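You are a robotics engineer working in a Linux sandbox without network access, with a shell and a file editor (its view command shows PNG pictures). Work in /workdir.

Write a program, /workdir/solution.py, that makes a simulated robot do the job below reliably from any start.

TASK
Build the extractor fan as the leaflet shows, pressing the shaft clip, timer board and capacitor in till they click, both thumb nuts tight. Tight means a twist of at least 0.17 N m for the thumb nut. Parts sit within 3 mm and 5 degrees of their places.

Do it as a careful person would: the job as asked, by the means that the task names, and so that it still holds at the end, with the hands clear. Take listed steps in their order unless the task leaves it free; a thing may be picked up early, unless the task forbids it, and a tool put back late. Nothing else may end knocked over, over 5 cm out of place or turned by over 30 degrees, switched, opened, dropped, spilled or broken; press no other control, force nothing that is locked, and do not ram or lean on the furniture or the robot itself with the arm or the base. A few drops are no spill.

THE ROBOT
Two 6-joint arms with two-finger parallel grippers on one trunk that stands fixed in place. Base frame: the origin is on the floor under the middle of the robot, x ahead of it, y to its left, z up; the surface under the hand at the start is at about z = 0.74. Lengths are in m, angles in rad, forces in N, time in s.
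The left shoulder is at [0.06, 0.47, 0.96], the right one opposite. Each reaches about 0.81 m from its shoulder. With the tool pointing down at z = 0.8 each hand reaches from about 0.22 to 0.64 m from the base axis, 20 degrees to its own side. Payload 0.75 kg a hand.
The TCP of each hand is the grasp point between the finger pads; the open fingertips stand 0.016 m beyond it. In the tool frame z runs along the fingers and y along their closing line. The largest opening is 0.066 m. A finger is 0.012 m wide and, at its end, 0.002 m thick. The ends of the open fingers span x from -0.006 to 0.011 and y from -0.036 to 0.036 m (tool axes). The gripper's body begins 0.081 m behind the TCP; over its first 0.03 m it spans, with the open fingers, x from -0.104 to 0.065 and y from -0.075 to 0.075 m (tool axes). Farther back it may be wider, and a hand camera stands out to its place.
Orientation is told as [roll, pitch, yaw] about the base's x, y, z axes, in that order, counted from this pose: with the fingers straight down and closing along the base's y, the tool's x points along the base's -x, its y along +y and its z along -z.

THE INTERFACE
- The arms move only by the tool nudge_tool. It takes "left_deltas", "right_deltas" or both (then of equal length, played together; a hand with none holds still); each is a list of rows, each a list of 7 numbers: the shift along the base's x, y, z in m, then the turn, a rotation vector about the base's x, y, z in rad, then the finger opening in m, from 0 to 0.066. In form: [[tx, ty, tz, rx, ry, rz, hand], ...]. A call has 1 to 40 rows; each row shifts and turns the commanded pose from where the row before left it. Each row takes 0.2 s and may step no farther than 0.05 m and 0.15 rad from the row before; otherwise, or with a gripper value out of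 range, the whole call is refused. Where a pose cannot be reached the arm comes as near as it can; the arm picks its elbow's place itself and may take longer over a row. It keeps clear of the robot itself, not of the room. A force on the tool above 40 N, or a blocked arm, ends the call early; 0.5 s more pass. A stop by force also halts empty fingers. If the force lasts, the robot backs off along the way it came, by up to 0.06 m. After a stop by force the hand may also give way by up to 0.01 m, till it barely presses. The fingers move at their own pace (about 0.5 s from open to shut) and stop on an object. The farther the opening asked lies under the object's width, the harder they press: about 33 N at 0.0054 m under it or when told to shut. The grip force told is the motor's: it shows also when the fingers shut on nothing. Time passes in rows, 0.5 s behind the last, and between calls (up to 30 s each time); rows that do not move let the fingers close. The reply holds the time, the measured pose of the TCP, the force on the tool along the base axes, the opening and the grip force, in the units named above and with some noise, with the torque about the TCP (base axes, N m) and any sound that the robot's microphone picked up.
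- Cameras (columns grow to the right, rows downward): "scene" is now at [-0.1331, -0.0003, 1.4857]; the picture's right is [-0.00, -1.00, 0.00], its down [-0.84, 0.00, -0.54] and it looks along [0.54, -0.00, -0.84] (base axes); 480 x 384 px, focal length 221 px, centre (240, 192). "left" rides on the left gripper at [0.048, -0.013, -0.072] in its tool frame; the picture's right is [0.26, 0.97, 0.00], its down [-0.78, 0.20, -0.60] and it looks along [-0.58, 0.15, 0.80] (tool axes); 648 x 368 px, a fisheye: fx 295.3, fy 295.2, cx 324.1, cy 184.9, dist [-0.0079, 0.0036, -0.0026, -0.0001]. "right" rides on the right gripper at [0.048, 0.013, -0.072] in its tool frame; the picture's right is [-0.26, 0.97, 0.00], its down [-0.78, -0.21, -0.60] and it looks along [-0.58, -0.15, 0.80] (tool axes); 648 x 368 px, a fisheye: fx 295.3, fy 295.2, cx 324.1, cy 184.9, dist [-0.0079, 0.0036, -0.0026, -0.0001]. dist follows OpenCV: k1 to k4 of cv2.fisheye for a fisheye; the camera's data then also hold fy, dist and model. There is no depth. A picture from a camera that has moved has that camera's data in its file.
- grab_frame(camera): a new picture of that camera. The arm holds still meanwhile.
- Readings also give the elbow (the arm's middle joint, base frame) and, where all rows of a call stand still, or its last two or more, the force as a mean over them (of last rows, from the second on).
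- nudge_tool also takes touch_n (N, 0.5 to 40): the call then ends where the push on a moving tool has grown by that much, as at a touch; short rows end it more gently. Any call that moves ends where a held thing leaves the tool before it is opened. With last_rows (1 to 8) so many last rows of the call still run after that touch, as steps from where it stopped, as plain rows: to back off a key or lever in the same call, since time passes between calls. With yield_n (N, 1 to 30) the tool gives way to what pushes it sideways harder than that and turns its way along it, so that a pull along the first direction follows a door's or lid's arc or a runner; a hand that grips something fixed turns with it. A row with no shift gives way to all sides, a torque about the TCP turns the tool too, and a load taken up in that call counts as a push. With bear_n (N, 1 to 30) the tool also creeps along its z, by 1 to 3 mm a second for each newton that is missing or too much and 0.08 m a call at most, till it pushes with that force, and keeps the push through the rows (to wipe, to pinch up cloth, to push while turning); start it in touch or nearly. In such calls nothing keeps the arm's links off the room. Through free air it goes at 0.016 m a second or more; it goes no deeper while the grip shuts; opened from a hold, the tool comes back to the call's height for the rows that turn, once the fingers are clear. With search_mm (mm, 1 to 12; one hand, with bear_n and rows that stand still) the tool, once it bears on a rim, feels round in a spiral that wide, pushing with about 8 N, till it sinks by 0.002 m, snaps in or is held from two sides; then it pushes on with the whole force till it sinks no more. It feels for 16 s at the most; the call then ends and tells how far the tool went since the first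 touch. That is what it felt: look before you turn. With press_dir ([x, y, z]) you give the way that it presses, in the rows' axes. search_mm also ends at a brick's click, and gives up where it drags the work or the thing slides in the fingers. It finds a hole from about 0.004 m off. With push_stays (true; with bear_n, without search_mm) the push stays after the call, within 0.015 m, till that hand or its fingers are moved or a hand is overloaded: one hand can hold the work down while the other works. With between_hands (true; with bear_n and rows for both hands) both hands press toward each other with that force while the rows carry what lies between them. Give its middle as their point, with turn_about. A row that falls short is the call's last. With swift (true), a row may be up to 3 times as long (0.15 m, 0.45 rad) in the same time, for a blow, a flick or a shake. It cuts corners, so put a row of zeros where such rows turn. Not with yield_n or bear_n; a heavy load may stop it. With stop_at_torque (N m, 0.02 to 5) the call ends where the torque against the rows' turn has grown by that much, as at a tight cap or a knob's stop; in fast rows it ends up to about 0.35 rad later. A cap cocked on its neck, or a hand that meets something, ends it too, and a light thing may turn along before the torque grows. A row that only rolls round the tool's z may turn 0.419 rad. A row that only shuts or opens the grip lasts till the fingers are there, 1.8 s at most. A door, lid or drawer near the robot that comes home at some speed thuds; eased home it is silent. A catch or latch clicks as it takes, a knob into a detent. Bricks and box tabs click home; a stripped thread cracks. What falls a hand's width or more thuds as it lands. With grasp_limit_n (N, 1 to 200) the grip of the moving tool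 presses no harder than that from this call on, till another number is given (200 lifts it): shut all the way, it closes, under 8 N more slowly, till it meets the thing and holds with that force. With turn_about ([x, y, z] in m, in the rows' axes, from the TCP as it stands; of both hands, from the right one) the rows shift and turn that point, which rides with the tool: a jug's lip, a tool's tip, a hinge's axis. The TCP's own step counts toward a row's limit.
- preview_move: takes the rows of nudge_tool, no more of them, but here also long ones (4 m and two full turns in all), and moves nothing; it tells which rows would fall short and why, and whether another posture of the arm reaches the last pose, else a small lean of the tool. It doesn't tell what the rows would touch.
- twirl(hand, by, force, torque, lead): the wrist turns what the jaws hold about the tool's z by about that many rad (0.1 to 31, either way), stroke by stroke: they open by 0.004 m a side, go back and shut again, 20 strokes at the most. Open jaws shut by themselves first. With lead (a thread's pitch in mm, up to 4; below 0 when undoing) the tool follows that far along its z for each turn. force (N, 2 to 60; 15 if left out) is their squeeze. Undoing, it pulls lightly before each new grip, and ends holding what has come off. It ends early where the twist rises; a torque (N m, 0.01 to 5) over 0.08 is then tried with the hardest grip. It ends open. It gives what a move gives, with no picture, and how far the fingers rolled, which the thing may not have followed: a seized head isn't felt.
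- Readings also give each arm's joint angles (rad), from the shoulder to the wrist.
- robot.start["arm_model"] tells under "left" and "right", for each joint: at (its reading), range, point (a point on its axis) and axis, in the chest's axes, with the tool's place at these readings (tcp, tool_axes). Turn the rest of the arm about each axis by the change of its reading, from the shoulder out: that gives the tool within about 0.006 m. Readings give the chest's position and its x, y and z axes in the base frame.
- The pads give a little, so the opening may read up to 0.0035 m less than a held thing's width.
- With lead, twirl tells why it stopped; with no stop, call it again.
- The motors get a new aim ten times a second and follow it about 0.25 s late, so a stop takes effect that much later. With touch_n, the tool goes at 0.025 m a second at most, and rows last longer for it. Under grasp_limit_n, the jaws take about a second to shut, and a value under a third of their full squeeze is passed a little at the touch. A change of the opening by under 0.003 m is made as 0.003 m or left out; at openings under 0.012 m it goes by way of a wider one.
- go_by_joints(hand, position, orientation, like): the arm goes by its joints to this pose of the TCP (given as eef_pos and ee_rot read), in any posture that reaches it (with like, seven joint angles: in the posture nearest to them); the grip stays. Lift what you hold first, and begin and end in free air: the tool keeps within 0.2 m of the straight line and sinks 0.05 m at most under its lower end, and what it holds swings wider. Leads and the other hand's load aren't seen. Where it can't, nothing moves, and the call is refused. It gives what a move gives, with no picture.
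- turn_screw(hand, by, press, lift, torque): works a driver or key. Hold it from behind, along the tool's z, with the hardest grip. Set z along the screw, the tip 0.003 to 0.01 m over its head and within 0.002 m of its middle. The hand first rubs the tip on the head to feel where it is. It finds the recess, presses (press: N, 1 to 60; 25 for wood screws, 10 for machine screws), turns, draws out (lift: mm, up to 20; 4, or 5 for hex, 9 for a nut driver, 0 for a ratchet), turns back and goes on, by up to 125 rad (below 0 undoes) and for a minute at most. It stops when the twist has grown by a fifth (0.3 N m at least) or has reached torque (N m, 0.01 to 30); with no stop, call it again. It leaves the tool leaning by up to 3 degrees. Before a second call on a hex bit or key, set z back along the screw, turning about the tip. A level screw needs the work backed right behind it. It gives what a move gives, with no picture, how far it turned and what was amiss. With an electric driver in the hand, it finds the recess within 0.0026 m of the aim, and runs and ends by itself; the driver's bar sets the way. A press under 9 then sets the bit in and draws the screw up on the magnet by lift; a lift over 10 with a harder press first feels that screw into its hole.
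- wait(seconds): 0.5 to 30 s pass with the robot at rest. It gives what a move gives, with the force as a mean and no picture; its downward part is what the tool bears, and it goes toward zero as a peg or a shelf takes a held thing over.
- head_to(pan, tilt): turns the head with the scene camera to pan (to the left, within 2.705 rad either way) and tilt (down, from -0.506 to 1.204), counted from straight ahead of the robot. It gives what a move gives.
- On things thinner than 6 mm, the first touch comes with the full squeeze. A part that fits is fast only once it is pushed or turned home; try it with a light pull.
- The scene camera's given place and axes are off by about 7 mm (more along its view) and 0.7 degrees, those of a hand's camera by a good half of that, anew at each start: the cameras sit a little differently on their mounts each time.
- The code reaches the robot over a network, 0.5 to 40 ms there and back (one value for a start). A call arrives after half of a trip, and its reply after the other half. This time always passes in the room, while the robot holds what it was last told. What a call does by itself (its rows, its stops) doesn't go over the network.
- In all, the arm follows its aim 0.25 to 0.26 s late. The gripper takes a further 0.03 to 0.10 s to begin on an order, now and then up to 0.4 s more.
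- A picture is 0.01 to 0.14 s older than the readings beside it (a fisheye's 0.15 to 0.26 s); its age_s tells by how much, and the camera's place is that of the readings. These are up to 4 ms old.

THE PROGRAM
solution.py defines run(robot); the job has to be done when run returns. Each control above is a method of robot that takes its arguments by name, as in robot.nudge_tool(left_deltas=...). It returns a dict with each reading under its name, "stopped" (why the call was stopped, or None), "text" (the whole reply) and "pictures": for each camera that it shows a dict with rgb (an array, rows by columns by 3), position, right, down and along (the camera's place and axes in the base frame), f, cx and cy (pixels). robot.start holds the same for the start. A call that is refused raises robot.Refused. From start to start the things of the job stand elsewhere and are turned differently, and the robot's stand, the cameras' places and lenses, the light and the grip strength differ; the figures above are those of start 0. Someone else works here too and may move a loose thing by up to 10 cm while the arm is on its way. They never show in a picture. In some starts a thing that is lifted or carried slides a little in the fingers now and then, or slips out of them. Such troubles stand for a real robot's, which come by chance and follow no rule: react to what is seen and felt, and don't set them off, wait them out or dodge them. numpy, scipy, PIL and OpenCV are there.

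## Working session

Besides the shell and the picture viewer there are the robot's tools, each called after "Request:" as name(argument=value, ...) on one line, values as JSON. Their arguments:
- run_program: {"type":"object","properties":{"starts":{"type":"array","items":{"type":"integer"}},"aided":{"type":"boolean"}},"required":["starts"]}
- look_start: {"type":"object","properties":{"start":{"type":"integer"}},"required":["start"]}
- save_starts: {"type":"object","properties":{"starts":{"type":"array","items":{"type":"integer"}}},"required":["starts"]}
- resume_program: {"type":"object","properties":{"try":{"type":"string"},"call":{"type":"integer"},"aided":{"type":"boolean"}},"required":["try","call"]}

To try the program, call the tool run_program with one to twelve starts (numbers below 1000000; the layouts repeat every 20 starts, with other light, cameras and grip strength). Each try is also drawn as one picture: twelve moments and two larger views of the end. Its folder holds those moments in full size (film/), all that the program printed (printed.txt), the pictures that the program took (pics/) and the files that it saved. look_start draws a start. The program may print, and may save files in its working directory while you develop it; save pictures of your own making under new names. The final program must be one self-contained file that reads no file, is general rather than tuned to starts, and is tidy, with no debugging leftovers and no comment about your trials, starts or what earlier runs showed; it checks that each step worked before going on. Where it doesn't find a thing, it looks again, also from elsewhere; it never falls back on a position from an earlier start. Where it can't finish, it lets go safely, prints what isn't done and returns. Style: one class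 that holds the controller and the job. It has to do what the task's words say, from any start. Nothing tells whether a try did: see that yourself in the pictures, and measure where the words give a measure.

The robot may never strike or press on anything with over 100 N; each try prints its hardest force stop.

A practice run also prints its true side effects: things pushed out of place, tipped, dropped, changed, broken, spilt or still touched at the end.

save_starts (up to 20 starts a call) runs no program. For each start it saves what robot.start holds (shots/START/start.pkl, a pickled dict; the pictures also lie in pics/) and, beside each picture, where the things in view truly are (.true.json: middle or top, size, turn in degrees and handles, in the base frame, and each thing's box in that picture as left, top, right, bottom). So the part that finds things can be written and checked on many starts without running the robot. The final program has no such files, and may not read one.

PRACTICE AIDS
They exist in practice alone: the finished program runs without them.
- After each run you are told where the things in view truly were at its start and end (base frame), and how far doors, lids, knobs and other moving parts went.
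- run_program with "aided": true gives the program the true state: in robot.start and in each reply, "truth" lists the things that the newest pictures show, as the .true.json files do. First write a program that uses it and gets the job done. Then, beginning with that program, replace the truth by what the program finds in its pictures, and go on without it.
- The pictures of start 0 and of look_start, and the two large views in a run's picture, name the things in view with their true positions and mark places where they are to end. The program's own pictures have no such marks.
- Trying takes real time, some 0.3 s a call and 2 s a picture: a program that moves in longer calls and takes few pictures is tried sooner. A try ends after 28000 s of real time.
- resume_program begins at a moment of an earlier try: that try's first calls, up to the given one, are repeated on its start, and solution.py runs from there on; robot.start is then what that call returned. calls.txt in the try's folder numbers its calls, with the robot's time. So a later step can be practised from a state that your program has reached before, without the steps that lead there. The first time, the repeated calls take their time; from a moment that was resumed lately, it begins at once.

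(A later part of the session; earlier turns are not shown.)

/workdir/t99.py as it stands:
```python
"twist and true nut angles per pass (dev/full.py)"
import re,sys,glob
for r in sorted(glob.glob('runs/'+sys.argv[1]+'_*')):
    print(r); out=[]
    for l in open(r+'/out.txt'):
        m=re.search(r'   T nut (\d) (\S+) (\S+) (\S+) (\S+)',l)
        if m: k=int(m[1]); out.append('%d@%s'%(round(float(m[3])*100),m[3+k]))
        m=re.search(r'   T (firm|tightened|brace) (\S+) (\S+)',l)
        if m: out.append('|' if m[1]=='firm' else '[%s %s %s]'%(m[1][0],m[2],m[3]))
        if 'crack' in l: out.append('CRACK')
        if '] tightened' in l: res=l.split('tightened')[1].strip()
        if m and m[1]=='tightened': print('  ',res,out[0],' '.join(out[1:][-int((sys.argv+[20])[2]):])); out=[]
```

```bash
cd /workdir && cp -r src src_058 && python3 t99.py 058 22 | cut -c1-260
```

```text
runs/058_start1011
   nut 1 [0.31 0.   0.16 0.  ] False [b 202 None] 4@143 6@252 3@243 4@234 5@226 6@217 9@209 16@201 28@194 31@188 | 16@187 1@187 | [t 187 None]
   nut 2 [0.29 1.   0.3  0.  ] True [b 188 159] 7@151 12@143 11@134 12@126 16@117 17@109 22@101 20@93 24@85 21@77 22@69 26@67 27@58 28@50 29@42 | 12@42 7@42 30@42 23@41 | [t 188 41]
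   nut 1 [0.32 1.   0.3  0.  ] True [b 188 41] 5@180 14@172 15@164 15@155 14@149 7@149 18@148 20@141 24@133 24@125 25@117 23@109 28@101 32@93 | 24@94 30@89 27@89 | [t 88 41]
runs/058_start1016
   nut 1 [0.33 0.   0.28 0.  ] False [b 80 None] 2@13 3@112 3@104 1@95 1@87 6@78 4@69 16@61 23@54 33@49 31@44 | 20@43 14@43 10@43 28@43 23@42 7@42 | [t 42 None]
   nut 2 [0.31 1.   0.31 0.  ] True [b 42 144] 5@164 8@156 11@147 13@138 9@130 9@122 12@113 20@104 18@96 16@87 21@79 19@70 23@62 25@54 31@46 | 11@46 8@46 26@47 31@41 | [t 43 41]
   nut 1 [0.34 1.   0.23 0.  ] True [b 43 41] 10@35 14@26 17@18 21@9 24@0 25@352 21@344 26@335 26@326 34@318 | 18@318 23@318 | [t 317 41]
runs/058_start1017
   nut 1 [0.28 0.   0.23 0.  ] False [b 299 None] 4@237 6@333 4@324 13@316 10@307 12@299 28@291 22@288 16@288 10@288 | 23@287 10@287 | [t 287 None]
   nut 2 [0.26 1.   0.18 0.  ] True [b 286 153] 26@170 17@170 6@169 6@169 10@165 14@157 19@149 12@141 23@133 8@125 | 14@124 9@123 5@124 9@122 15@114 17@106 18@104 13@103 6@103 | [t 287 103]
   nut 1 [0.27 0.   0.18 0.  ] False [b 287 104] 27@287 15@286 10@287 | 14@281 15@274 15@267 17@260 18@254 -1@251 | [t 252 104]
   nut 1 [0.27 0.   0.18 0.   0.22 0.   0.22 0.  ] False [b 252 104] 16@252 18@245 17@238 22@231 -2@231 | 22@227 7@227 | [t 227 104]
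   nut 1 [0.27 0.   0.18 0.   0.22 0.   0.22 0.   0.28 0.  ] True [b 227 104] 18@218 22@211 28@202 26@200 7@200 | [t 200 105]
runs/058_start1020
runs/058_start1021
   nut 1 [0.3 0.  0.2 0. ] False [b 73 None] 3@11 1@130 2@122 -2@113 -1@105 2@96 1@88 8@79 19@71 27@64 30@59 | 20@58 0@58 | [t 58 None]
   nut 2 [0.28 1.   0.27 0.  ] True [b 58 200] 17@153 16@145 22@137 19@129 24@122 28@113 25@106 24@102 25@101 5@101 1@101 22@101 25@100 -3@100 | 14@100 0@100 12@100 27@99 3@99 | [t 58 99]
   nut 1 [0.28 1.   0.26 0.  ] True [b 58 99] 11@50 16@41 22@33 18@24 24@16 25@7 28@359 24@351 20@342 27@335 24@332 14@332 | 7@332 26@331 22@330 9@331 | [t 331 99]
runs/058_start1022
   nut 1 [0.32 0.   0.38 0.  ] False [b 299 None] 1@236 6@354 5@345 6@337 9@328 6@319 8@311 9@303 23@295 32@290 27@289 | 20@288 12@288 13@288 38@285 33@284 | [t 284 None]
   nut 2 [0.3  1.   0.07 0.  ] True [b 284 275] 4@323 -2@314 3@306 4@297 2@289 7@280 7@272 12@263 10@255 14@247 17@238 17@230 16@222 21@213 26@205 24@197 30@189 30@181 | 7@181 | [t 285 182]
   nut 1 [0.29 1.   0.3  0.  ] True [b 284 181] 14@275 12@266 14@258 20@249 23@242 19@233 23@224 27@215 29@208 27@202 4@202 | 28@201 30@192 | [t 192 181]
runs/058_start1023
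   nut 1 [0.28 1.   0.15 0.  ] True [b 122 None] 9@85 -1@76 5@68 6@59 11@51 21@43 23@36 22@30 19@30 17@30 12@30 11@30 28@29 23@29 2@29 | -2@27 9@27 15@27 10@27 | [t 27 None]
   nut 2 [0.22 1.   0.26 0.  ] True [b 27 345] -1@20 3@11 8@3 3@354 8@346 7@337 11@329 12@320 14@311 13@303 17@294 19@286 22@277 22@269 21@264 4@264 | 26@258 22@256 -2@255 | [t 26 255]
   nut 1 [0.19 1.   0.18 0.  ] False [b 26 255] 11@315 0@315 8@308 12@300 6@292 10@283 13@276 11@267 18@259 9@251 19@243 15@235 16@228 17@226 4@225 | 18@223 14@223 14@221 4@221 | [t 221 256]
   nut 1 [0.19 1.   0.18 0.   0.14 0.   0.17 0.  ] False [b 221 256] 12@221 14@220 3@219 5@219 | 12@219 17@219 9@218 | [t 218 256]
   nut 1 [0.19 1.   0.18 0.   0.14 0.   0.17 0.   0.2  0.  ] True [b 218 256] 3@218 13@217 20@216 13@215 15@215 | [t 216 257]
runs/058_start1024
   nut 1 [0.25 0.   0.31 0.  ] False [b 137 None] 3@74 5@181 1@173 4@164 3@155 6@147 16@139 24@131 25@126 7@126 | 8@126 31@125 23@125 18@124 | [t 124 None]
   nut 2 [0.27 1.   0.34 0.  ] True [b 124 350] 7@358 7@350 3@341 13@333 18@325 12@316 22@309 18@300 23@292 25@284 25@277 27@269 27@263 26@263 0@263 | 14@262 5@262 34@258 30@251 | [t 126 251]
   nut 1 [0.18 0.   0.19 0.  ] False [b 126 251] 18@359 16@357 9@356 12@356 9@355 | 16@351 13@342 19@335 9@334 10@333 8@332 10@332 19@329 12@327 12@326 8@326 12@325 17@324 1@323 | [t 323 251]
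   nut 1 [0.18 0.   0.19 0.   0.13 0.  ] False [b 323 251] 12@321 5@321 10@320 13@319 | [t 321 252]
   nut 1 [0.18 0.   0.19 0.   0.13 0.   0.16 0.   0.   0.  ] False [b 321 252] 16@318 14@317 7@316 11@316 3@316 | | [t 316 252]
   nut 1 [0.18 0.   0.19 0.   0.13 0.   0.16 0.   0.   0.   0.2  0.   0.14 0.  ] False [b 316 252] 20@316 16@314 12@313 9@312 10@312 -3@311 | 14@311 -13@310 | [t 311 253]
   nut 1 [0.18 0.   0.19 0.   0.13 0.   0.16 0.   0.   0.   0.2  0.   0.14 0.   0.18 0.   0.12 0.  ] False [b 311 252] 4@311 18@310 16@308 12@307 10@307 14@306 | 8@307 12@305 | [t 305 253]
   nut 1 [0.18 0.   0.19 0.   0.13 0.   0.16 0.   0.   0.   0.2  0.   0.14 0.   0.18 0.   0.12 0.   0.16 0.   0.14 0.  ] False [b 305 253] 10@305 9@305 16@304 | 9@303 0@303 12@302 14@300 3@299 7@299 13@298 | [t 298 254]
   nut 1 [0.18 0.   0.19 0.   0.13 0.   0.16 0.   0.   0.   0.2  0.   0.14 0.   0.18 0.   0.12 0.   0.16 0.   0.14 0.   0.25 1.   0.16 0.  ] True [b 298 254] 14@298 11@296 6@296 13@295 12@293 13@292 14@292 11@292 25@290 10@289 | 16@288 14@286 5@286 12@286 | [t
runs/058_start1026
   nut 1 [0.32 0.   0.23 0.  ] False [b 84 None] 1@20 4@124 4@116 7@107 9@99 12@90 22@82 31@76 32@70 | 11@70 23@70 20@69 | [t 69 None]
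   nut 2 [0.28 1.  ] False [b 70 10] 1@50 4@42 4@33 6@25 6@16 8@8 10@359 12@350 11@342 14@334 0@334 9@334 12@329 18@321 20@313 19@305 22@296 23@289 28@286 18@286 | [t 69 286]
   nut 1 [0.2  1.   0.18 0.  ] True [b 69 286] 9@36 12@28 11@18 20@10 8@1 14@353 14@344 16@336 14@327 20@325 16@324 9@324 16@323 13@319 13@314 2@314 | 14@310 14@303 18@298 | [t 298 287]
   nut 2 [0.28 1.   0.15 0.  ] True [b 298 287] 9@281 13@274 8@266 8@257 13@249 10@241 15@234 12@227 10@218 12@212 | [t 299 212]
runs/058_start1029
   nut 1 [0.26 0.   0.24 0.  ] False [b 239 None] -1@175 -1@268 1@260 3@251 9@243 17@235 26@229 23@229 9@229 | 24@227 14@227 7@227 | [t 227 None]
   nut 2 [0.24 1.   0.19 0.  ] True [b 227 224] 4@239 4@230 10@222 6@213 12@204 11@196 14@187 16@179 21@171 18@163 18@154 24@147 24@140 20@137 1@136 | -2@136 19@136 17@136 -4@136 | [t 227 136]
   nut 1 [0.32 1.   0.23 0.  ] True [b 227 136] 11@219 16@210 13@202 16@194 17@185 20@178 23@169 25@161 25@154 29@146 32@138 | 12@138 18@138 23@137 19@137 9@137 | [t 137 136]
runs/058_start1035
   nut 1 [0.28 0.   0.32 0.  ] False [b 232 None] 2@171 3@277 6@269 4@260 6@251 6@243 14@234 18@227 28@222 25@221 8@221 | -5@222 22@221 32@219 6@219 | [t 219 None]
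   nut 2 [0.27 1.   0.   0.  ] True [b 219 52] 3@351 1@96 3@87 3@78 3@70 3@61 6@53 10@44 12@36 14@27 18@19 15@10 20@2 21@354 20@345 21@338 24@330 27@323 27@315 | | [t 219 315]
   nut 1 [0.21 1.   0.19 0.  ] True [b 220 315] 15@186 19@179 18@172 21@164 19@160 | 10@156 10@148 5@140 12@132 8@123 10@115 10@106 14@99 16@91 16@83 19@75 14@68 16@66 -3@65 | [t 65 315]
runs/058_start1038
   nut 1 [0.27 0.   0.18 0.  ] False [b 254 None] 3@192 1@305 0@297 0@289 3@280 4@272 5@262 17@255 21@248 27@242 26@239 3@239 | 18@235 8@235 -3@235 | [t 235 None]
   nut 2 [0.27 1.   0.26 0.  ] True [b 235 295] 12@287 12@279 12@270 15@261 18@253 21@245 21@237 20@229 24@221 21@212 25@204 27@196 27@194 21@193 15@193 -1@193 | 26@190 17@190 7@189 | [t 236 190]
   nut 1 [0.17 0.   0.43 0.  ] False [b 236 190] 17@236 2@236 | 14@236 4@236 13@235 36@235 43@230 | [t 229 190]
   nut 1 [0.17 0.   0.43 0.   0.26 1.   0.23 0.  ] True [b 229 189] 9@223 13@216 11@208 15@199 16@191 23@183 23@176 23@167 26@160 21@154 19@154 7@153 | 18@154 23@153 0@153 | [t 153 191]
```

```bash
cd /workdir && tail -45 runs/058_start1020/out.txt | cut -c1-220; cat src/de_plan.py
```

```text
 inf inf inf inf inf inf inf inf inf inf inf inf inf inf inf inf inf inf inf inf inf inf inf inf inf inf inf inf inf inf inf inf inf inf inf inf inf inf inf inf inf inf inf inf inf inf inf inf inf inf inf inf inf inf
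 inf inf inf inf inf inf inf inf inf inf inf inf inf inf inf inf inf inf inf inf inf inf inf inf inf inf inf inf inf inf inf inf inf inf inf inf inf inf inf inf inf inf inf inf inf inf inf inf inf inf inf inf inf inf
 inf inf inf inf inf inf inf inf inf inf inf inf inf inf inf inf inf inf inf inf inf inf inf inf inf inf inf inf inf inf inf inf inf inf inf inf inf inf inf inf inf inf inf inf inf inf inf inf inf inf inf inf inf inf
 inf inf inf inf inf inf inf inf inf inf inf inf inf inf inf inf inf inf inf inf inf inf inf inf inf inf inf inf inf inf inf inf inf inf inf inf inf inf inf inf inf inf inf inf inf inf inf inf inf inf inf]
[109 223s] ANEW 
    raise self.Failed("there is no place for the housing at which the hands can fit every part")
<run_path>.FanBuilder.Failed: there is no place for the housing at which the hands can fit every part

[110 258s] stand [807.74 306.67] -156.26 [] inf [inf inf inf inf inf inf inf inf inf inf inf inf inf inf inf inf inf inf inf inf inf inf inf inf inf inf inf inf inf inf inf inf inf inf inf inf inf inf inf inf inf inf inf
 inf inf inf inf inf inf inf inf inf inf inf inf inf inf inf inf inf inf inf inf inf inf inf inf inf inf inf inf inf inf inf inf inf inf inf inf inf inf inf inf inf inf inf inf inf inf inf inf inf inf inf inf inf inf
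 inf inf inf inf inf inf inf inf inf inf inf inf inf inf inf inf inf inf inf inf inf inf inf inf inf inf inf inf inf inf inf inf inf inf inf inf inf inf inf inf inf inf inf inf inf inf inf inf inf inf inf inf inf inf
 inf inf inf inf inf inf inf inf inf inf inf inf inf inf inf inf inf inf inf inf inf inf inf inf inf inf inf inf inf inf inf inf inf inf inf inf inf inf inf inf inf inf inf inf inf inf inf inf inf inf inf inf inf inf
 inf inf inf inf inf inf inf inf inf inf inf inf inf inf inf inf inf inf inf inf inf inf inf inf inf inf inf inf inf inf inf inf inf inf inf inf inf inf inf inf inf inf inf inf inf inf inf inf inf inf inf inf inf inf
 inf inf inf inf inf inf inf inf inf inf inf inf inf inf inf inf inf inf inf inf inf inf inf inf inf inf inf inf inf inf inf inf inf inf inf inf inf inf inf inf inf inf inf inf inf inf inf inf inf inf inf]
[110 258s] ANEW 
    raise self.Failed("there is no place for the housing at which the hands can fit every part")
<run_path>.FanBuilder.Failed: there is no place for the housing at which the hands can fit every part

[110 258s] stand [807.74 306.67] -156.26 [] inf [inf inf inf inf inf inf inf inf inf inf inf inf inf inf inf inf inf inf inf inf inf inf inf inf inf inf inf inf inf inf inf inf inf inf inf inf inf inf inf inf inf inf inf
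 inf inf inf inf inf inf inf inf inf inf inf inf inf inf inf inf inf inf inf inf inf inf inf inf inf inf inf inf inf inf inf inf inf inf inf inf inf inf inf inf inf inf inf inf inf inf inf inf inf inf inf inf inf inf
 inf inf inf inf inf inf inf inf inf inf inf inf inf inf inf inf inf inf inf inf inf inf inf inf inf inf inf inf inf inf inf inf inf inf inf inf inf inf inf inf inf inf inf inf inf inf inf inf inf inf inf inf inf inf
 inf inf inf inf inf inf inf inf inf inf inf inf inf inf inf inf inf inf inf inf inf inf inf inf inf inf inf inf inf inf inf inf inf inf inf inf inf inf inf inf inf inf inf inf inf inf inf inf inf inf inf inf inf inf
 inf inf inf inf inf inf inf inf inf inf inf inf inf inf inf inf inf inf inf inf inf inf inf inf inf inf inf inf inf inf inf inf inf inf inf inf inf inf inf inf inf inf inf inf inf inf inf inf inf inf inf inf inf inf
 inf inf inf inf inf inf inf inf inf inf inf inf inf inf inf inf inf inf inf inf inf inf inf inf inf inf inf inf inf inf inf inf inf inf inf inf inf inf inf inf inf inf inf inf inf inf inf inf inf inf inf]
[110 258s] FAILED there is no place for the housing at which the hands can fit every part
[110 258s] STOP Traceback (most recent call last):
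  File "solution.py", line 2016, in build
    self.persist(*step)
    ~~~~~~~~~~~~^^^^^^^
  File "solution.py", line 2132, in p
    try: persist(step,*a)
         ~~~~~~~^^^^^^^^^
  File "solution.py", line 1995, in persist
    return self.pursue(*step)
           ~~~~~~~~~~~^^^^^^^
  File "solution.py", line 1981, in pursue
    return step(*arguments)
  File "solution.py", line 1701, in place_housing
    stand, in_way = self.choose_stand()
                    ~~~~~~~~~~~~~~~~~^^
  File "solution.py", line 1463, in choose_stand
    raise self.Failed("there is no place for the housing at which the hands can fit every part")
<run_path>.FanBuilder.Failed: there is no place for the housing at which the hands can fit every part

[110 258s] cpu 325.71

    # ------------------------------------------------------------ planning

    def heights(self, *without, things=None):
        things = self.where if things is None else things
        return relief([(flat(0, 0), PLATFORM + LEAFLET)] + [(place, SHAPES[kind_of(name)]["solids"])
                                                            for name, place in things.items() if name not in without])

    def maps(self, *without, things=None):
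        return margins(self.heights(*without, things=things))

    def grips(self, name):
        return grasps(name) + (slants(name) if name in self.tipped else [])

    def free_places(self, name, heights):
        """Places on the table, within reach, where a part could be put down."""
        if name in STANDING:
            return []
        heights, step = widened(heights, 22), 60 if name in ("cover", "housing", *self.tipped) else 30
        return [place for x in range(240, 560, step) for y in range(-420, 421, step)
                for place in rests(name, x, y, name in self.tipped)
                if headroom(heights, apply(place, footprint(name))) > -1]

    @staticmethod
    def options(hand, name, place, maps, grips, room=14.0, lean_cost=2.0):
        """For each grasp of a part at a place: the least cost and the tool pose that has it."""
        tools = equivalents(name, place)[None] @ np.array([grip[0] for grip in grips])[:, None]
        level = np.abs(tools[..., 2, 1]) < 0.14
        costs = np.full(level.shape, np.inf)
        if level.any():
            costs[level] = effort(hand, tools[level]) + lean_cost * lean_of(tools[level]) ** 2
        least, chosen = np.full(len(grips), np.inf), tools[:, 0].copy()
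        for i in np.flatnonzero(np.isfinite(costs.min(1))):
            skin = finger_skin(min(OPEN, grips[i][1] + room))
            for k in np.argsort(costs[i]):
                if costs[i, k] >= least[i]:
                    break
                tight, roomy, wide = (headroom(heights, apply(tools[i, k], points))
                                      for heights, points in zip(maps, (skin, skin, HAND_SKIN)))
                cost = costs[i, k] + (np.inf if tight < 0.3 or wide < 4 else (roomy < 0.3) + 0.5 * (wide < 15))
                if cost < least[i]:
                    least[i], chosen[i] = cost, tools[i, k]
        return least + [grip[2] for grip in grips], chosen

    def rate(self, name, place, maps, *terms):
        """The cost of every grasp of a part at a place, the left hand's first."""
        return np.concatenate([self.options(hand, name, place, maps, self.grips(name), *terms)[0] for hand in HANDS])

    def rate_seat(self, name, seat, maps):
        return self.rate(name, seat, maps, 8.0, 12.0 if HANDLING[kind_of(name)][3] > 2 else 4.0)

    def rate_touches(self, stand, maps, ways):
        """For each hand: the cost of these ways to touch something in the housing."""
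        return [self.options(hand, "housing", stand, maps, ways, 0.0, 12.0)[0] for hand in HANDS]

    def route(self, name, goal, seated):
        """The first leg of the best way to the goal, by regrasping on the table if need be.

        It gives the hand, the grasp, the place to go to and whether that is the goal."""
        maps, places = self.maps(name), [self.where[name], goal]
        costs = [self.rate(name, places[0], maps), (self.rate_seat if seated else self.rate)(name, goal, maps)]
        if not np.isfinite(costs[0].min() + costs[1].min()):
            raise self.Failed(f"no hand gets at the {name} or at its place")
        if (costs[0] + costs[1]).min() > costs[0].min() + costs[1].min() + RELAY_COST:
            places += self.free_places(name, self.heights(name))
            costs += [self.rate(name, place, maps) + 0.2 for place in places[2:]]
        costs, spots = np.array(costs), np.array([place[:2, 3] for place in places])
        legs = np.array([(cost + costs).min(1) + norm(spots - spot, axis=1) / 600 for cost, spot in zip(costs, spots)])
        totals, before = dijkstra(legs + RELAY_COST, indices=0, return_predecessors=True)
        if not np.isfinite(totals[1]):
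            raise self.Failed(f"there is no way to carry the {name}")
        first = 1
        while before[first] != 0:
            first = before[first]
        side, grip = divmod((costs[0] + costs[first]).argmin(), len(self.grips(name)))
        self.note("route", name, HANDS[side], grip, totals[1], places[first][:3, 3], first == 1)
        return HANDS[side], self.grips(name)[grip], places[first], first == 1

    def best_rest(self, name, heights, grips=None, hands=HANDS):
        """The free place to which a part is most easily brought with one of these grasps; None if there is none."""
        maps, places = margins(heights - (0 if grips is None else LEEWAY)), self.free_places(name, heights)
        if grips is None:
            grips, start = self.grips(name), self.where[name]
            lifts = self.rate(name, start, self.maps(name))
        else:
            lifts, start = 0.0, self.tool(hands[0])
        costs = [(lifts + np.concatenate([self.options(hand, name, place, maps, grips)[0] for hand in hands])).min()
                 + norm(place[:2, 3] - start[:2, 3]) / 600 for place in places]
        return places[np.argmin(costs)] if np.isfinite(min(costs, default=np.inf)) else None

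    @staticmethod
    def nut_work(name, stands):
        """For each place of the housing, turning hand and brace of the other hand: the cost of tightening a nut."""
        studs, holds = stands @ pose(SEATS[name][0]), stands[:, None] @ braces(name)
        wrists, costs = holds[..., :2, 3] - HAND_LENGTH * holds[..., :2, 2], []
        for hand in HANDS:
            turning = np.min([effort(hand, studs @ tool_at((0, 0, 15), heading)) for heading in (0, 2.1, 4.2)], 0)
            apart = np.min([norm(first[:, None] - second, axis=2) for first in arm_line(hand, studs[:, :2, 3])
                            for second in arm_line(OTHER[hand], wrists)], 0)
            costs.append(2 * turning[:, None] + effort(OTHER[hand], holds) + shortfall(apart, 200, 160)
                         + shortfall(studs[:, :1, 3], 250, 222) + shortfall(wrists[..., 0], 200, 110))
        return np.stack(costs, 1)

    def brace_costs(self, name, stand, maps):
        """The same for one place of the housing, with regard to what stands about."""
        room = headroom(maps[2], np.array([apply(tool, HAND_SKIN) for tool in stand @ braces(name)]))
        return self.nut_work(name, stand[None])[0] + shortfall(room, 16, 4)

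    def rough_costs(self, name, goals, lean_cost):
        """The cost of carrying a part to each of many goals, by the arms' reach alone."""
        grips = self.grips(name)
        picks = self.rate(name, self.where[name], self.maps(things={})).reshape(2, -1)
        turns = equivalents(name, np.eye(4))[::max(1, HANDLING[kind_of(name)][3] // 3)]
        upright = [i for i, grip in enumerate(grips) if lean_of(grip[0]) < 0.1][:4]
        direct, best = np.full((2, len(goals)), np.inf)
        for hand, pick in zip(HANDS, picks):
            for i in {*upright, *[i for i in np.argsort(pick)[:3 if len(turns) > 2 else 10] if np.isfinite(pick[i])]}:
                tool = grips[i][0]
                cost = effort(hand, goals[:, None] @ (turns @ tool)).min(1) + lean_cost * lean_of(tool) ** 2
                direct, best = np.minimum(direct, pick[i] + cost), np.minimum(best, cost)
        return direct if name in STANDING else np.minimum(direct, best + min(picks.min(), 9) + 2 * RELAY_COST)

    def crowded(self, name, stands):
        """For each place of the housing: whether this thing lies in its way."""
        points = apply(self.where[name], footprint(name))[:, :2]
        points = cv2.convexHull(points.astype(np.float32))[:, 0]
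        points = np.vstack([points, (points + np.roll(points, 1, 0)) / 2, points.mean(0)])
        own = (points - stands[:, None, :2, 3]) @ stands[:, :2, :2]
        return (np.abs(own - (0, 11.5)) < (90 + 18, 86.5 + 18)).all(2).any(1)

    def judge_stand(self, stand):
        """The cost of the job with the housing at this place, and the parts that have to make way first."""
        things, total, in_way = {**self.where, "housing": stand}, 0.0, []
        moved = stand is not self.where["housing"]
        for name in SEATS:
            place = things.pop(name)
            maps = self.maps(things=things)
            pick, seat = self.rate(name, place, maps), self.rate_seat(name, stand @ pose(SEATS[name][0]), maps)
            blocked = np.isinf(pick).all()
            if blocked and np.isinf(self.rate(name, place, self.maps("housing", things=things))).all():
                pick = self.rate(name, place, self.maps(things={}))
            elif moved and (blocked or self.crowded(name, stand[None])[0]):
                in_way.append(name)
                pick = self.rate(name, place, self.maps(name)) + 2 * RELAY_COST
            total += min((pick + seat).min(), np.inf if name in STANDING else pick.min() + seat.min() + 2 * RELAY_COST)
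            if name in CLICKING:
                total += np.min(self.rate_touches(stand, maps, tampers(name)))
            if name in NUTS:
                total += self.brace_costs(name, stand, maps).min()
                total += np.mean([min(self.brace_costs(name, stand @ drift, maps).min(), 20) for drift in DRIFTS])
            if not np.isfinite(total):
                break
        return total, in_way

    def rank_stands(self, stands):
        """The best of these places for the housing: for each the cost, the parts in its way and the place."""
        here = self.where["housing"]
        costs = norm(stands[:, :2, 3] - here[:2, 3], axis=1) / 600
        for name in (*SEATS, "holder"):
            costs += self.crowded(name, stands) * (1e3 if name in (*STANDING, "holder") else 2 * RELAY_COST)
        costs += 1e3 * ((footprint("housing") @ stands[:, 0, :3].T + stands[:, 0, 3]).min(0) < 200)
        for name in (*STANDING, *NUTS, "housing", "cover", "motor", "capacitor", "filter"):
            stands, costs = stands[costs < 1e3], costs[costs < 1e3]
            if not len(stands):
                return []
            if name in NUTS:
                costs += self.nut_work(name, stands).min((1, 2))
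            elif name == "housing":
                costs += self.rough_costs(name, stands, 2.0)
            else:
                costs += self.rough_costs(name, stands @ pose(SEATS[name][0]), 4.0) * (4 if name == "motor" else 1)
        choices, lifts = [], self.rate("housing", here, self.maps("housing"))
        while len(choices) < 40 and costs.min() < 1e3 and sum(choice[0] < 1e3 for choice in choices) < 10:
            stand = stands[costs.argmin()]
            costs[np.abs(stands - stand)[:, :2].max(1)[:, [0, 3]].dot((1 / 0.3, 1 / 35)) < 1] = np.inf
            total, in_way = self.judge_stand(stand)
            drops = self.rate("housing", stand, self.maps("housing", *in_way))
            carry = min((lifts + drops).min(), lifts.min() + drops.min() + 4 * RELAY_COST)
            choices.append((total + carry + 2 * RELAY_COST, in_way, stand))
        return choices

    def choose_stand(self):
        """The best place for the housing, and the parts that have to make way for it."""
        grid = corners(range(295, 500, 20), range(-240, 361, 30), np.arange(24) * np.pi / 12)
        choices = [(*self.judge_stand(self.where["housing"]), self.where["housing"])]
        for shift in corners((0, 10), (0, 15), (0, np.pi / 24)):
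            choices += self.rank_stands(np.array([flat(*spot) for spot in grid + shift]))
            if sum(choice[0] < 1e3 for choice in choices) >= 8:
                break
        total, in_way, stand = min(choices, key=lambda choice: choice[0])
        self.note("stand", stand[:2, 3], np.degrees(yaw_of(stand)), in_way, total, np.array([c[0] for c in choices]))
        if not np.isfinite(total):
            raise self.Failed("there is no place for the housing at which the hands can fit every part")
        return stand, in_way
```

```bash
cd /workdir && ls && python3 sm.py 058 | head -80
```

```text
a.txt
b.txt
build.py
cal12.pkl
cal16.pkl
cal17.pkl
cams1.pkl
cams2.pkl
cap_rows.pkl
ch1.py
core.py
dev
ds.py
dv.py
e1.py
e2.py
e3.py
e4.py
ed.py
hfit.py
lay.py
layouts.pkl
lib0.py
lint.py
mm.py
nuts.py
p1.py
p2.py
p3.py
p4.py
pfit.py
pics
plan_check.txt
r0.txt
rl.py
runs
shots
show.py
sm.py
solution.py
src
src_040
src_045
src_048
src_053
src_056
src_057
src_058
src_old1
st.sh
start0
t1.py
t10.py
t100.py
t11.py
t12.py
t13.py
t14.py
t15.py
t16.py
t17.py
t18.py
t19.py
t2.py
t20.py
t21.py
t22.py
t23.py
t24.py
t25.py
t26.py
t27.py
t28.py
t29.py
t3.py
t30.py
t31.py
t32.py
t33.py
t33b.py
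t34.py
t35.py
t36.py
t4.py
t40.py
t41.py
t42.py
t43.py
t44.py
t45.py
t46.py
t47.py
t48.py
t49.py
t5.py
t50.py
t51.py
t52.py
t53.py
t54.py
t55.py
t56.py
t57.py
t58.py
t59.py
t6.py
t60.py
t61.py
t62.py
t63.py
t64.py
t65.py
t66.py
t67.py
t68.py
t69.py
t7.py
t70.py
t71.py
t72.py
t8.py
t80.py
t81.py
t82.py
t83.py
t84.py
t85.py
t86.py
t9.py
t90.py
t91.py
t92.py
t93.py
t94.py
t95.py
t96.py
t97.py
t98.py
t99.py
trk0.py
truth.py
tv.py
vis0.py
## 058_start1011
errors {'housing': 14, 'cover': 10, 'board': 11, 'flap': 9, 'ring': 13, 'impeller': 11, 'filter': 9, 'capacitor': 12, 'mount': 9, 'clip': 9, 'nut 1': 19, 'nut 2': 16, 'motor': 10, 'holder': 9}
[64] stand [335.   0.] -165.0 ['mount'] 17.66 
[471] board: SLID board
[550] capacitor: SLID capacitor
1267 calls 2089s cpu 142.1
moun:p2,t-2,t-1 flap:p-2 moto:p-3 impe:p0 clip:p0* boar:E5/1,p2* capa:E4/1,E5/-1,relay,E3/0,relay,E3/-0,E3/-0,E2/1,p0* ring:p0 filt:E2/1,p0 cove:E4/0,p0 nut 1:E3/0,E3/0,p2,TFalse@38 nut 2:E3/-0,E3/0,p1,TTrue@41 tigh:TTrue@41
true  | holdy 0.4 -0.5
## 058_start1016
[72] stand [315.  60.] -105.0 ['mount'] 14.14 
1213 calls 2021s cpu 147.45
moun:p-1,t2,t5 flap:p-0 moto:p-2 impe:p0 clip:p2* boar:p-0* capa:relay,relay,p-0* ring:p-0 filt:p-0 cove:p1 nut 1:p1,TFalse@39 nut 2:p-1,S3/1,TTrue@40 tigh:TTrue@41
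true  | holdy -0.2 0.4
## 058_start1017
[64] stand [393.98  39.41] -177.95 [] 18.31 
[251] flap: SLID flap
[459] board: SLID board
[522] capacitor: SLID capacitor
1394 calls 2276s cpu 133.63
moun:relay,p-1,t4,t1 flap:p-1,peck1 moto:p-4 impe:p0 clip:p1* boar:E2/-0,p4*,S3/1 capa:relay,p0* ring:relay,p0 filt:p-0 cove:p0 nut 1:p-1,TFalse@38 nut 2:p-0,TTrue@47 tigh:TFalse@40,TFalse@41,TTrue@42
true  | holdy 0.2 -0.0
## 058_start1020
[62] stand [315.  60.] -120.0 ['motor'] 16.32 
[106] place_housing: !! nudge_tool stopped in row 5 (left hand): the held thing left the tool; the commanded pose is now the measured one ['stopped in 
[106] place_housing: LOST housing
[109] place_housing: found again housing [174.06 175.28   0.13]
[109] stand [807.74 306.67] -156.26 [] inf  x3
    inf inf inf inf inf inf inf inf inf inf inf inf inf inf inf inf inf inf inf inf inf inf inf inf inf inf inf inf inf inf inf inf inf inf inf inf inf inf inf inf inf inf i x15
       raise self.Failed("there is no place for the housing at which the hands can fit every part") x3
   <run_path>.FanBuilder.Failed: there is no place for the housing at which the hands can fit every part x3
[110] place_housing: FAILED there is no place for the housing at which the hands can fit every part
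     File "solution.py", line 2016, in build
       self.persist(*step)
       ~~~~~~~~~~~~^^^^^^^
     File "solution.py", line 2132, in p
       try: persist(step,*a)

true  | holdy 0.8
## 058_start1021
[62] stand [315.  60.] -120.0 [] 22.57 
[537] filter: LOST filter
[539] filter: found again filter [-79.2   45.46  -0.7 ]
1190 calls 2040s cpu 156.0
moun:p-1 flap:p1 moto:p-2 impe:p0 clip:p0* boar:E2/-1,p1* capa:relay,p-0* ring:p-0 filt:p-1 cove:E-2/1,p0 nut 1:relay,E-2/-0,p1,TFalse@39 nut 2:relay,p-1,TTrue@41 tigh:TTrue@41
true ring 2.0/0 | holdy 0.0 0.2
## 058_start1022
[64] stand [335.  90.] -15.0 ['motor'] 15.79  x2
[67] place_housing: LOST motor
[69] place_housing: found again motor [83.37 47.6   0.  ]
[701] cover: NOT SEATED cover
[748] cover: SLID cover
[1001] nut 2: !! nudge_tool stopped in row 10 (left hand): the held thing left the tool; the commanded pose is now the measured one ['heard: thu
[1001] nut 2: LOST nut 2
[1004] nut 2: found again nut 2 [-2.15 49.74  0.11]
1282 calls 2130s cpu 150.17
moun:p-0,t2 flap:p1 moto:p-1 impe:p0 clip:p2* boar:p-0* capa:relay,relay,p2* ring:p-0 filt:p-0 cove:p11,S8/4,S8/5,S8/5,S8/4,p0 nut 1:p-2,TFalse@39 nut 2:p-0,TTrue@40 tigh:TTrue@41
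true  | holdy 0.1 -0.2
## 058_start1023
[60] stand [315.  30.] -120.0 [] 17.42 
[127] mount: SLID mount x2
[445] board: SLID board
1317 calls 2134s cpu 128.26
moun:relay,p-0,t2 flap:p-0 moto:p-1 impe:p0 clip:p0* boar:E2/0,p1* capa:relay,p0* ring:p0 filt:p5 cove:p0 nut 1:p1,TTrue@41 nut 2:E2/1,p-1,TTrue@40 tigh:TFalse@45,TFalse@46,TTrue@47
true  | holdy 0.5 -0.1
## 058_start1024
[72] stand [335.  60.] -165.0 [] 19.15 
[1201] tighten_nuts: !! nudge_tool stopped in row 4 (right hand): the held thing left the tool; the commanded pose is now the measured one ['stopped in x4
[1209] tighten_nuts: slipped 0.0
     File "solution.py", line 1975, in tighten_nuts x2
       raise self.Failed(f"{name} did not take a twist of {TIGHT} N m") x2
   <run_path>.FanBuilder.Failed: nut 1 did not take a twist of 0.19 N m x2
1495 calls 2478s cpu 129.78
moun:p-0,t0 flap:p-1 moto:p-3 impe:p0 clip:p1* boar:p-0* capa:relay,p1* ring:p-0 filt:p0 cove:p-0 nut 1:p-2,TFalse@39 nut 2:p0,TTrue@40 tigh:TFalse@44,TFalse@45,TFalse@45,TFalse@47,TFalse@48,TFalse@49,TTrue@51
true impe 1.9/0 | holdy 0.1 0.2
## 058_start1026
[70] stand [315.  60.] 90.0 ['mount', 'motor'] 23.07 
[507] board: NOT SEATED board x2
[533] board: SLID board x2
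[887] nut 1: LOST nut 1
[889] nut 1: found again nut 1 [18.47 73.76  0.  ]
```

```bash
cd /workdir && grep -v "inf inf" runs/058_start1020/out.txt | cut -c1-220 | head -150
```

```text
[0 0s] ===== find_parts
[26 39s] candidate cover [ 640. -236.] 0.7 [0.83, 0.83]
[26 39s] candidate cover [652. 124.] 0.43 [0.25, 0.22]
[26 39s] candidate cover [ 574. -206.] 0.39 [0.83, 0.77]
[26 39s] candidate cover [ 712. -236.] 0.31 [0.83, 0.84]
[26 39s] candidate cover [610. 592.] 0.31 [0.09, 0.09]
[26 39s] candidate housing [646. 118.] 0.55 [0.82, 0.78]
[26 39s] candidate housing [610. 586.] 0.37 [0.12, 0.17]
[26 39s] candidate housing [ 784. -620.] 0.28 [0.18]
[26 39s] candidate housing [592.  70.] 0.28 [0.79]
[26 39s] candidate housing [592. 166.] 0.25 [0.8, 0.79]
[26 39s] candidate housing [784. 334.] 0.24 [0.27, 0.14]
[29 61s] study left 0 0.1 1
[31 64s] study left 0 0.5 2
[33 68s] study left 0.7 0.45 3
[35 70s] study left 0.9 0 4
[37 73s] study left 1.9 0 5
[39 79s] study left -0.7 0.45 6
[41 81s] study left -0.9 0 7
[43 84s] study left -1.9 0 8
[46 94s] study right 0 0.1 9
[48 97s] study right 0 0.5 10
[50 100s] study right 0.7 0.45 11
[52 102s] study right 0.9 0 12
[54 105s] study right 1.9 0 13
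[56 110s] study right -0.7 0.45 14
[58 112s] study right -0.9 0 15
[60 115s] study right -1.9 0 16
[60 115s] calibrated [4.06 3.21 1.44 1.22 3.9  1.43 3.07 3.26 2.44 2.65 1.66 1.95 3.19 1.12 1.37 3.55 2.01 2.06 5.62 2.83] [-8.83 -1.06 -3.65 24.4  -5.34 32.52  0.44 -2.14  1.63] [-28.96   2.14  -2.21  77.28   3.81  37.0
[60 115s] candidate cover [ 610. -230.] 0.77 [0.81, 0.84]
[60 115s] candidate cover [ 682. -236.] 0.42 [0.31, 0.35]
[60 115s] candidate cover [784. 316.] 0.32 [0.16, 0.17]
[60 115s] candidate cover [ 784. -428.] 0.32 [0.15, 0.19]
[60 115s] candidate board [568. -48.] 0.25 [0.8]
[60 115s] candidate board [566. -68.] 0.11 [0.8, 0.0]
[60 115s] candidate ring [619. 580.] 0.71 [0.92, 0.95]
[60 115s] candidate ring [787.  -8.] 0.41 [0.26]
[60 115s] candidate impeller [451. 457.] 0.78 [0.75, 0.8]
[60 115s] candidate filter [ 349. -170.] 0.74 [0.55, 0.73]
[60 115s] candidate filter [763. -17.] 0.56 [0.16]
[60 115s] candidate filter [433. -56.] 0.45 [0.1, 0.09]
[60 115s] candidate filter [769. 355.] 0.28 [0.18, 0.14]
[60 115s] candidate filter [376.  76.] 0.26 [0.11, 0.05]
[60 115s] candidate capacitor [433. -56.] 0.73 [0.83, 0.74]
[60 115s] candidate capacitor [757. -17.] 0.57 [0.43]
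[60 115s] candidate capacitor [457. 127.] 0.56 [0.43, 0.25]
[60 115s] candidate capacitor [508. 340.] 0.54 [0.33]
[60 115s] candidate capacitor [436. -77.] 0.5 [0.83, 0.75]
[60 115s] candidate capacitor [760. -38.] 0.45 [0.36]
[60 115s] candidate capacitor [382.  76.] 0.43 [0.49, 0.4]
[60 115s] candidate capacitor [760. 361.] 0.43 [0.46, 0.46]
[60 115s] candidate capacitor [430. -35.] 0.39 [0.68, 0.75]
[60 115s] candidate capacitor [229. 859.] 0.32 [0.36, 0.29]
[60 115s] candidate capacitor [469. 859.] 0.31 [0.46, 0.31]
[60 115s] candidate capacitor [250. 859.] 0.31 [0.36, 0.28]
[60 115s] candidate capacitor [304. 859.] 0.29 [0.35, 0.25]
[60 115s] candidate mount [430. 223.] 0.39 [0.96, 0.89]
[60 115s] candidate clip [436. 374.] 0.48 [0.99, 0.85]
[60 115s] candidate nut 1 [514. 342.] 0.68 [0.87, 0.93]
[60 115s] candidate nut 1 [460. 128.] 0.68 [0.86, 0.89]
[60 115s] candidate nut 1 [760. 368.] 0.33 [0.27, 0.26]
[60 115s] candidate nut 1 [754. -36.] 0.32 [0.29, 0.31]
[60 115s] candidate nut 2 [460. 128.] 0.68 [0.86, 0.89]
[60 115s] candidate nut 2 [760. 368.] 0.33 [0.27, 0.26]
[60 115s] candidate nut 2 [754. -36.] 0.32 [0.29, 0.31]
[60 115s] candidate motor [463. 859.] 0.35 [0.09, 0.0]
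[60 115s] candidate motor [307. 859.] 0.34 [0.05, 0.05]
[60 115s] candidate motor [253. 859.] 0.34 [0.07, 0.05]
[60 115s] candidate motor [214. 859.] 0.33 [0.15, 0.08]
[60 115s] candidate motor [274. 859.] 0.3 [0.07, 0.08]
[60 115s] candidate motor [328. 859.] 0.3 [0.05, 0.04]
[60 115s] candidate motor [421. 859.] 0.29 [0.05, 0.07]
[60 115s] candidate motor [367. 859.] 0.27 [0.05, 0.07]
[60 115s] candidate motor [400. 859.] 0.27 [0.06, 0.07]
[60 115s] candidate motor [748. -32.] 0.27 [0.25, 0.08]
[60 115s] candidate motor [385.  79.] 0.27 [0.72, 0.71]
[60 115s] candidate motor [442. 859.] 0.26 [0.09, 0.06]
[60 115s] candidate motor [457. 124.] 0.23 [0.17, 0.15]
[60 115s] candidate motor [508. 337.] 0.22 [0.17]
[60 115s] candidate motor [754. 364.] 0.21 [0.17, 0.21]
[60 115s] candidate motor [235. 850.] 0.21 [0.11, 0.08]
[60 115s] candidate motor [430. -44.] 0.19 [0.17]
[60 115s] candidate motor [745. -11.] 0.17 [0.22, 0.07]
[60 115s] candidate motor [484. 859.] 0.17 [0.11]
[60 115s] candidate motor [556. -80.] 0.15 [0.35, 0.27]
[60 115s] candidate motor [346. 850.] 0.14 [0.06, 0.03]
[60 115s] candidate motor [511. -77.] 0.12 [0.24, 0.33]
[60 115s] candidate motor [ 535. -620.] 0.12 [0.17, 0.12]
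[60 115s] candidate motor [421. 202.] 0.12 [0.21, 0.21]
[60 115s] candidate motor [214. -56.] 0.12 [0.17, 0.13]
[60 115s] face capacitor 1 -1.0 0.45
[60 115s] face capacitor 1 -1.0 0.71
[60 115s] face capacitor 1 -1.0 0.82
[60 115s] face capacitor -1 0.98 0.57
[60 115s] face capacitor -1 0.23 0.75
[60 115s] face board 1 1.0 0.61
[62 147s] face board 1 1.0 0.61
[62 147s] face board 1 1.0 0.61
[62 147s] errors {'housing': 3, 'cover': 3, 'board': 7, 'flap': 4, 'ring': 3, 'impeller': 2, 'filter': 5, 'capacitor': 4, 'mount': 3, 'clip': 2, 'nut 1': 3, 'nut 2': 4, 'motor': 4, 'holder': 6}
[62 147s] ===== place_housing
[62 147s] stand [315.  60.] -120.0 ['motor'] 16.32 [  inf 18.85 21.48 17.01 20.   16.32 23.14 29.71 24.9  25.84 19.4 ]
[62 147s] route motor left 0 1.72 [360. 210. 740.] True
[65 162s] spot motor [ 0.43  1.45 -0.76] [0.04 0.03 0.01] found 73 match 0.69
[69 166s] spot motor [-0.19 -0.29 -0.46] [0.04 0.02 0.  ] found 75 match 0.72
[75 174s] grip motor 5.0 25.3 [ 0.86  1.51  0.34 -0.01  0.    0.  ]
[77 176s] hold motor [0.48 0.38 0.22] [-0.06  0.2  -0.01] found 24 match 0.61 slid [1.02 0.36 0.12] [-0.06 -1.58 -0.01] found 25 match 0.65
[77 176s] inhand motor below tcp 15.75 tilt 1 1.77 err [ 0.    0.   -2.07] w 5.0
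[79 179s] hold motor [0.67 0.41 0.31] [-0.06  0.27 -0.01] found 24 match 0.63 slid [0.95 0.37 0.39] [-0.08 -0.99 -0.01] found 24 match 0.59
[79 179s] inhand motor below tcp 17.08 tilt 1 0.04 err [ 0.    0.   -0.89] w 5.0
[82 184s] lower [ 1.46 -1.25  8.29] [-0.06, 0.54, -0.41]
[83 185s] lower [-1.46  1.4   6.06] [-0.56, 0.13, -0.23]
[84 187s] lower [-0.32  0.44  3.87] [-0.8, 0.91, -0.22]
[85 188s] lower [-0.2   0.45  1.86] [-1.07, 0.69, 0.28]
[86 190s] lower [ 0.21 -0.04  1.87] [-1.24, 1.3, 2.93]
[87 191s] lower [0.1  0.06 1.87] [-0.61, 0.53, 1.14]
[89 194s] route housing left 42 4.18 [315.  60. 740.] True
[92 200s] spot housing [-0.07  0.18  0.2 ] [ 0.05 -0.02  0.03] found 237 match 0.79
[97 205s] spot housing [ 0.13 -0.08 -0.16] [ 0.02 -0.01 -0.  ] found 221 match 0.76
[103 214s] grip housing 5.9 25.3 [ 1.06  0.35  0.77 -0.    0.   -0.01]
[105 216s] hold housing [ 0.8   1.12 -0.69] [-0.94  0.04 -1.21] found 161 match 0.72 slid [ 0.81  1.12 -0.69] [-0.94  0.04 -1.21] found 161 match 0.72
[105 216s] inhand housing below tcp 14.98 tilt 2 1.54 err [0.   0.   0.19] w 5.9
[106 219s]   !! nudge_tool stopped in row 5 (left hand): the held thing left the tool; the commanded pose is now the measured one ['stopped in row 5 (left hand): the held thing left the tool; the commanded pose is now th
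[106 219s] LOST housing
[109 223s] candidate housing [784. 364.] 0.24 [0.49]
[109 223s] candidate housing [712. 370.] 0.14 [0.16]
[109 223s] candidate housing [628. 136.] 0.13 [0.82]
[109 223s] candidate housing [562. 160.] 0.09 [0.82]
[109 223s] found again housing [174.06 175.28   0.13]
[109 223s] ANEW 
    raise self.Failed("there is no place for the housing at which the hands can fit every part")
<run_path>.FanBuilder.Failed: there is no place for the housing at which the hands can fit every part

[110 258s] ANEW 
    raise self.Failed("there is no place for the housing at which the hands can fit every part")
<run_path>.FanBuilder.Failed: there is no place for the housing at which the hands can fit every part

[110 258s] FAILED there is no place for the housing at which the hands can fit every part
[110 258s] STOP Traceback (most recent call last):
  File "solution.py", line 2016, in build
    self.persist(*step)
    ~~~~~~~~~~~~^^^^^^^
  File "solution.py", line 2132, in p
    try: persist(step,*a)
         ~~~~~~~^^^^^^^^^
  File "solution.py", line 1995, in persist
    return self.pursue(*step)
           ~~~~~~~~~~~^^^^^^^
  File "solution.py", line 1981, in pursue
    return step(*arguments)
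  File "solution.py", line 1701, in place_housing
```

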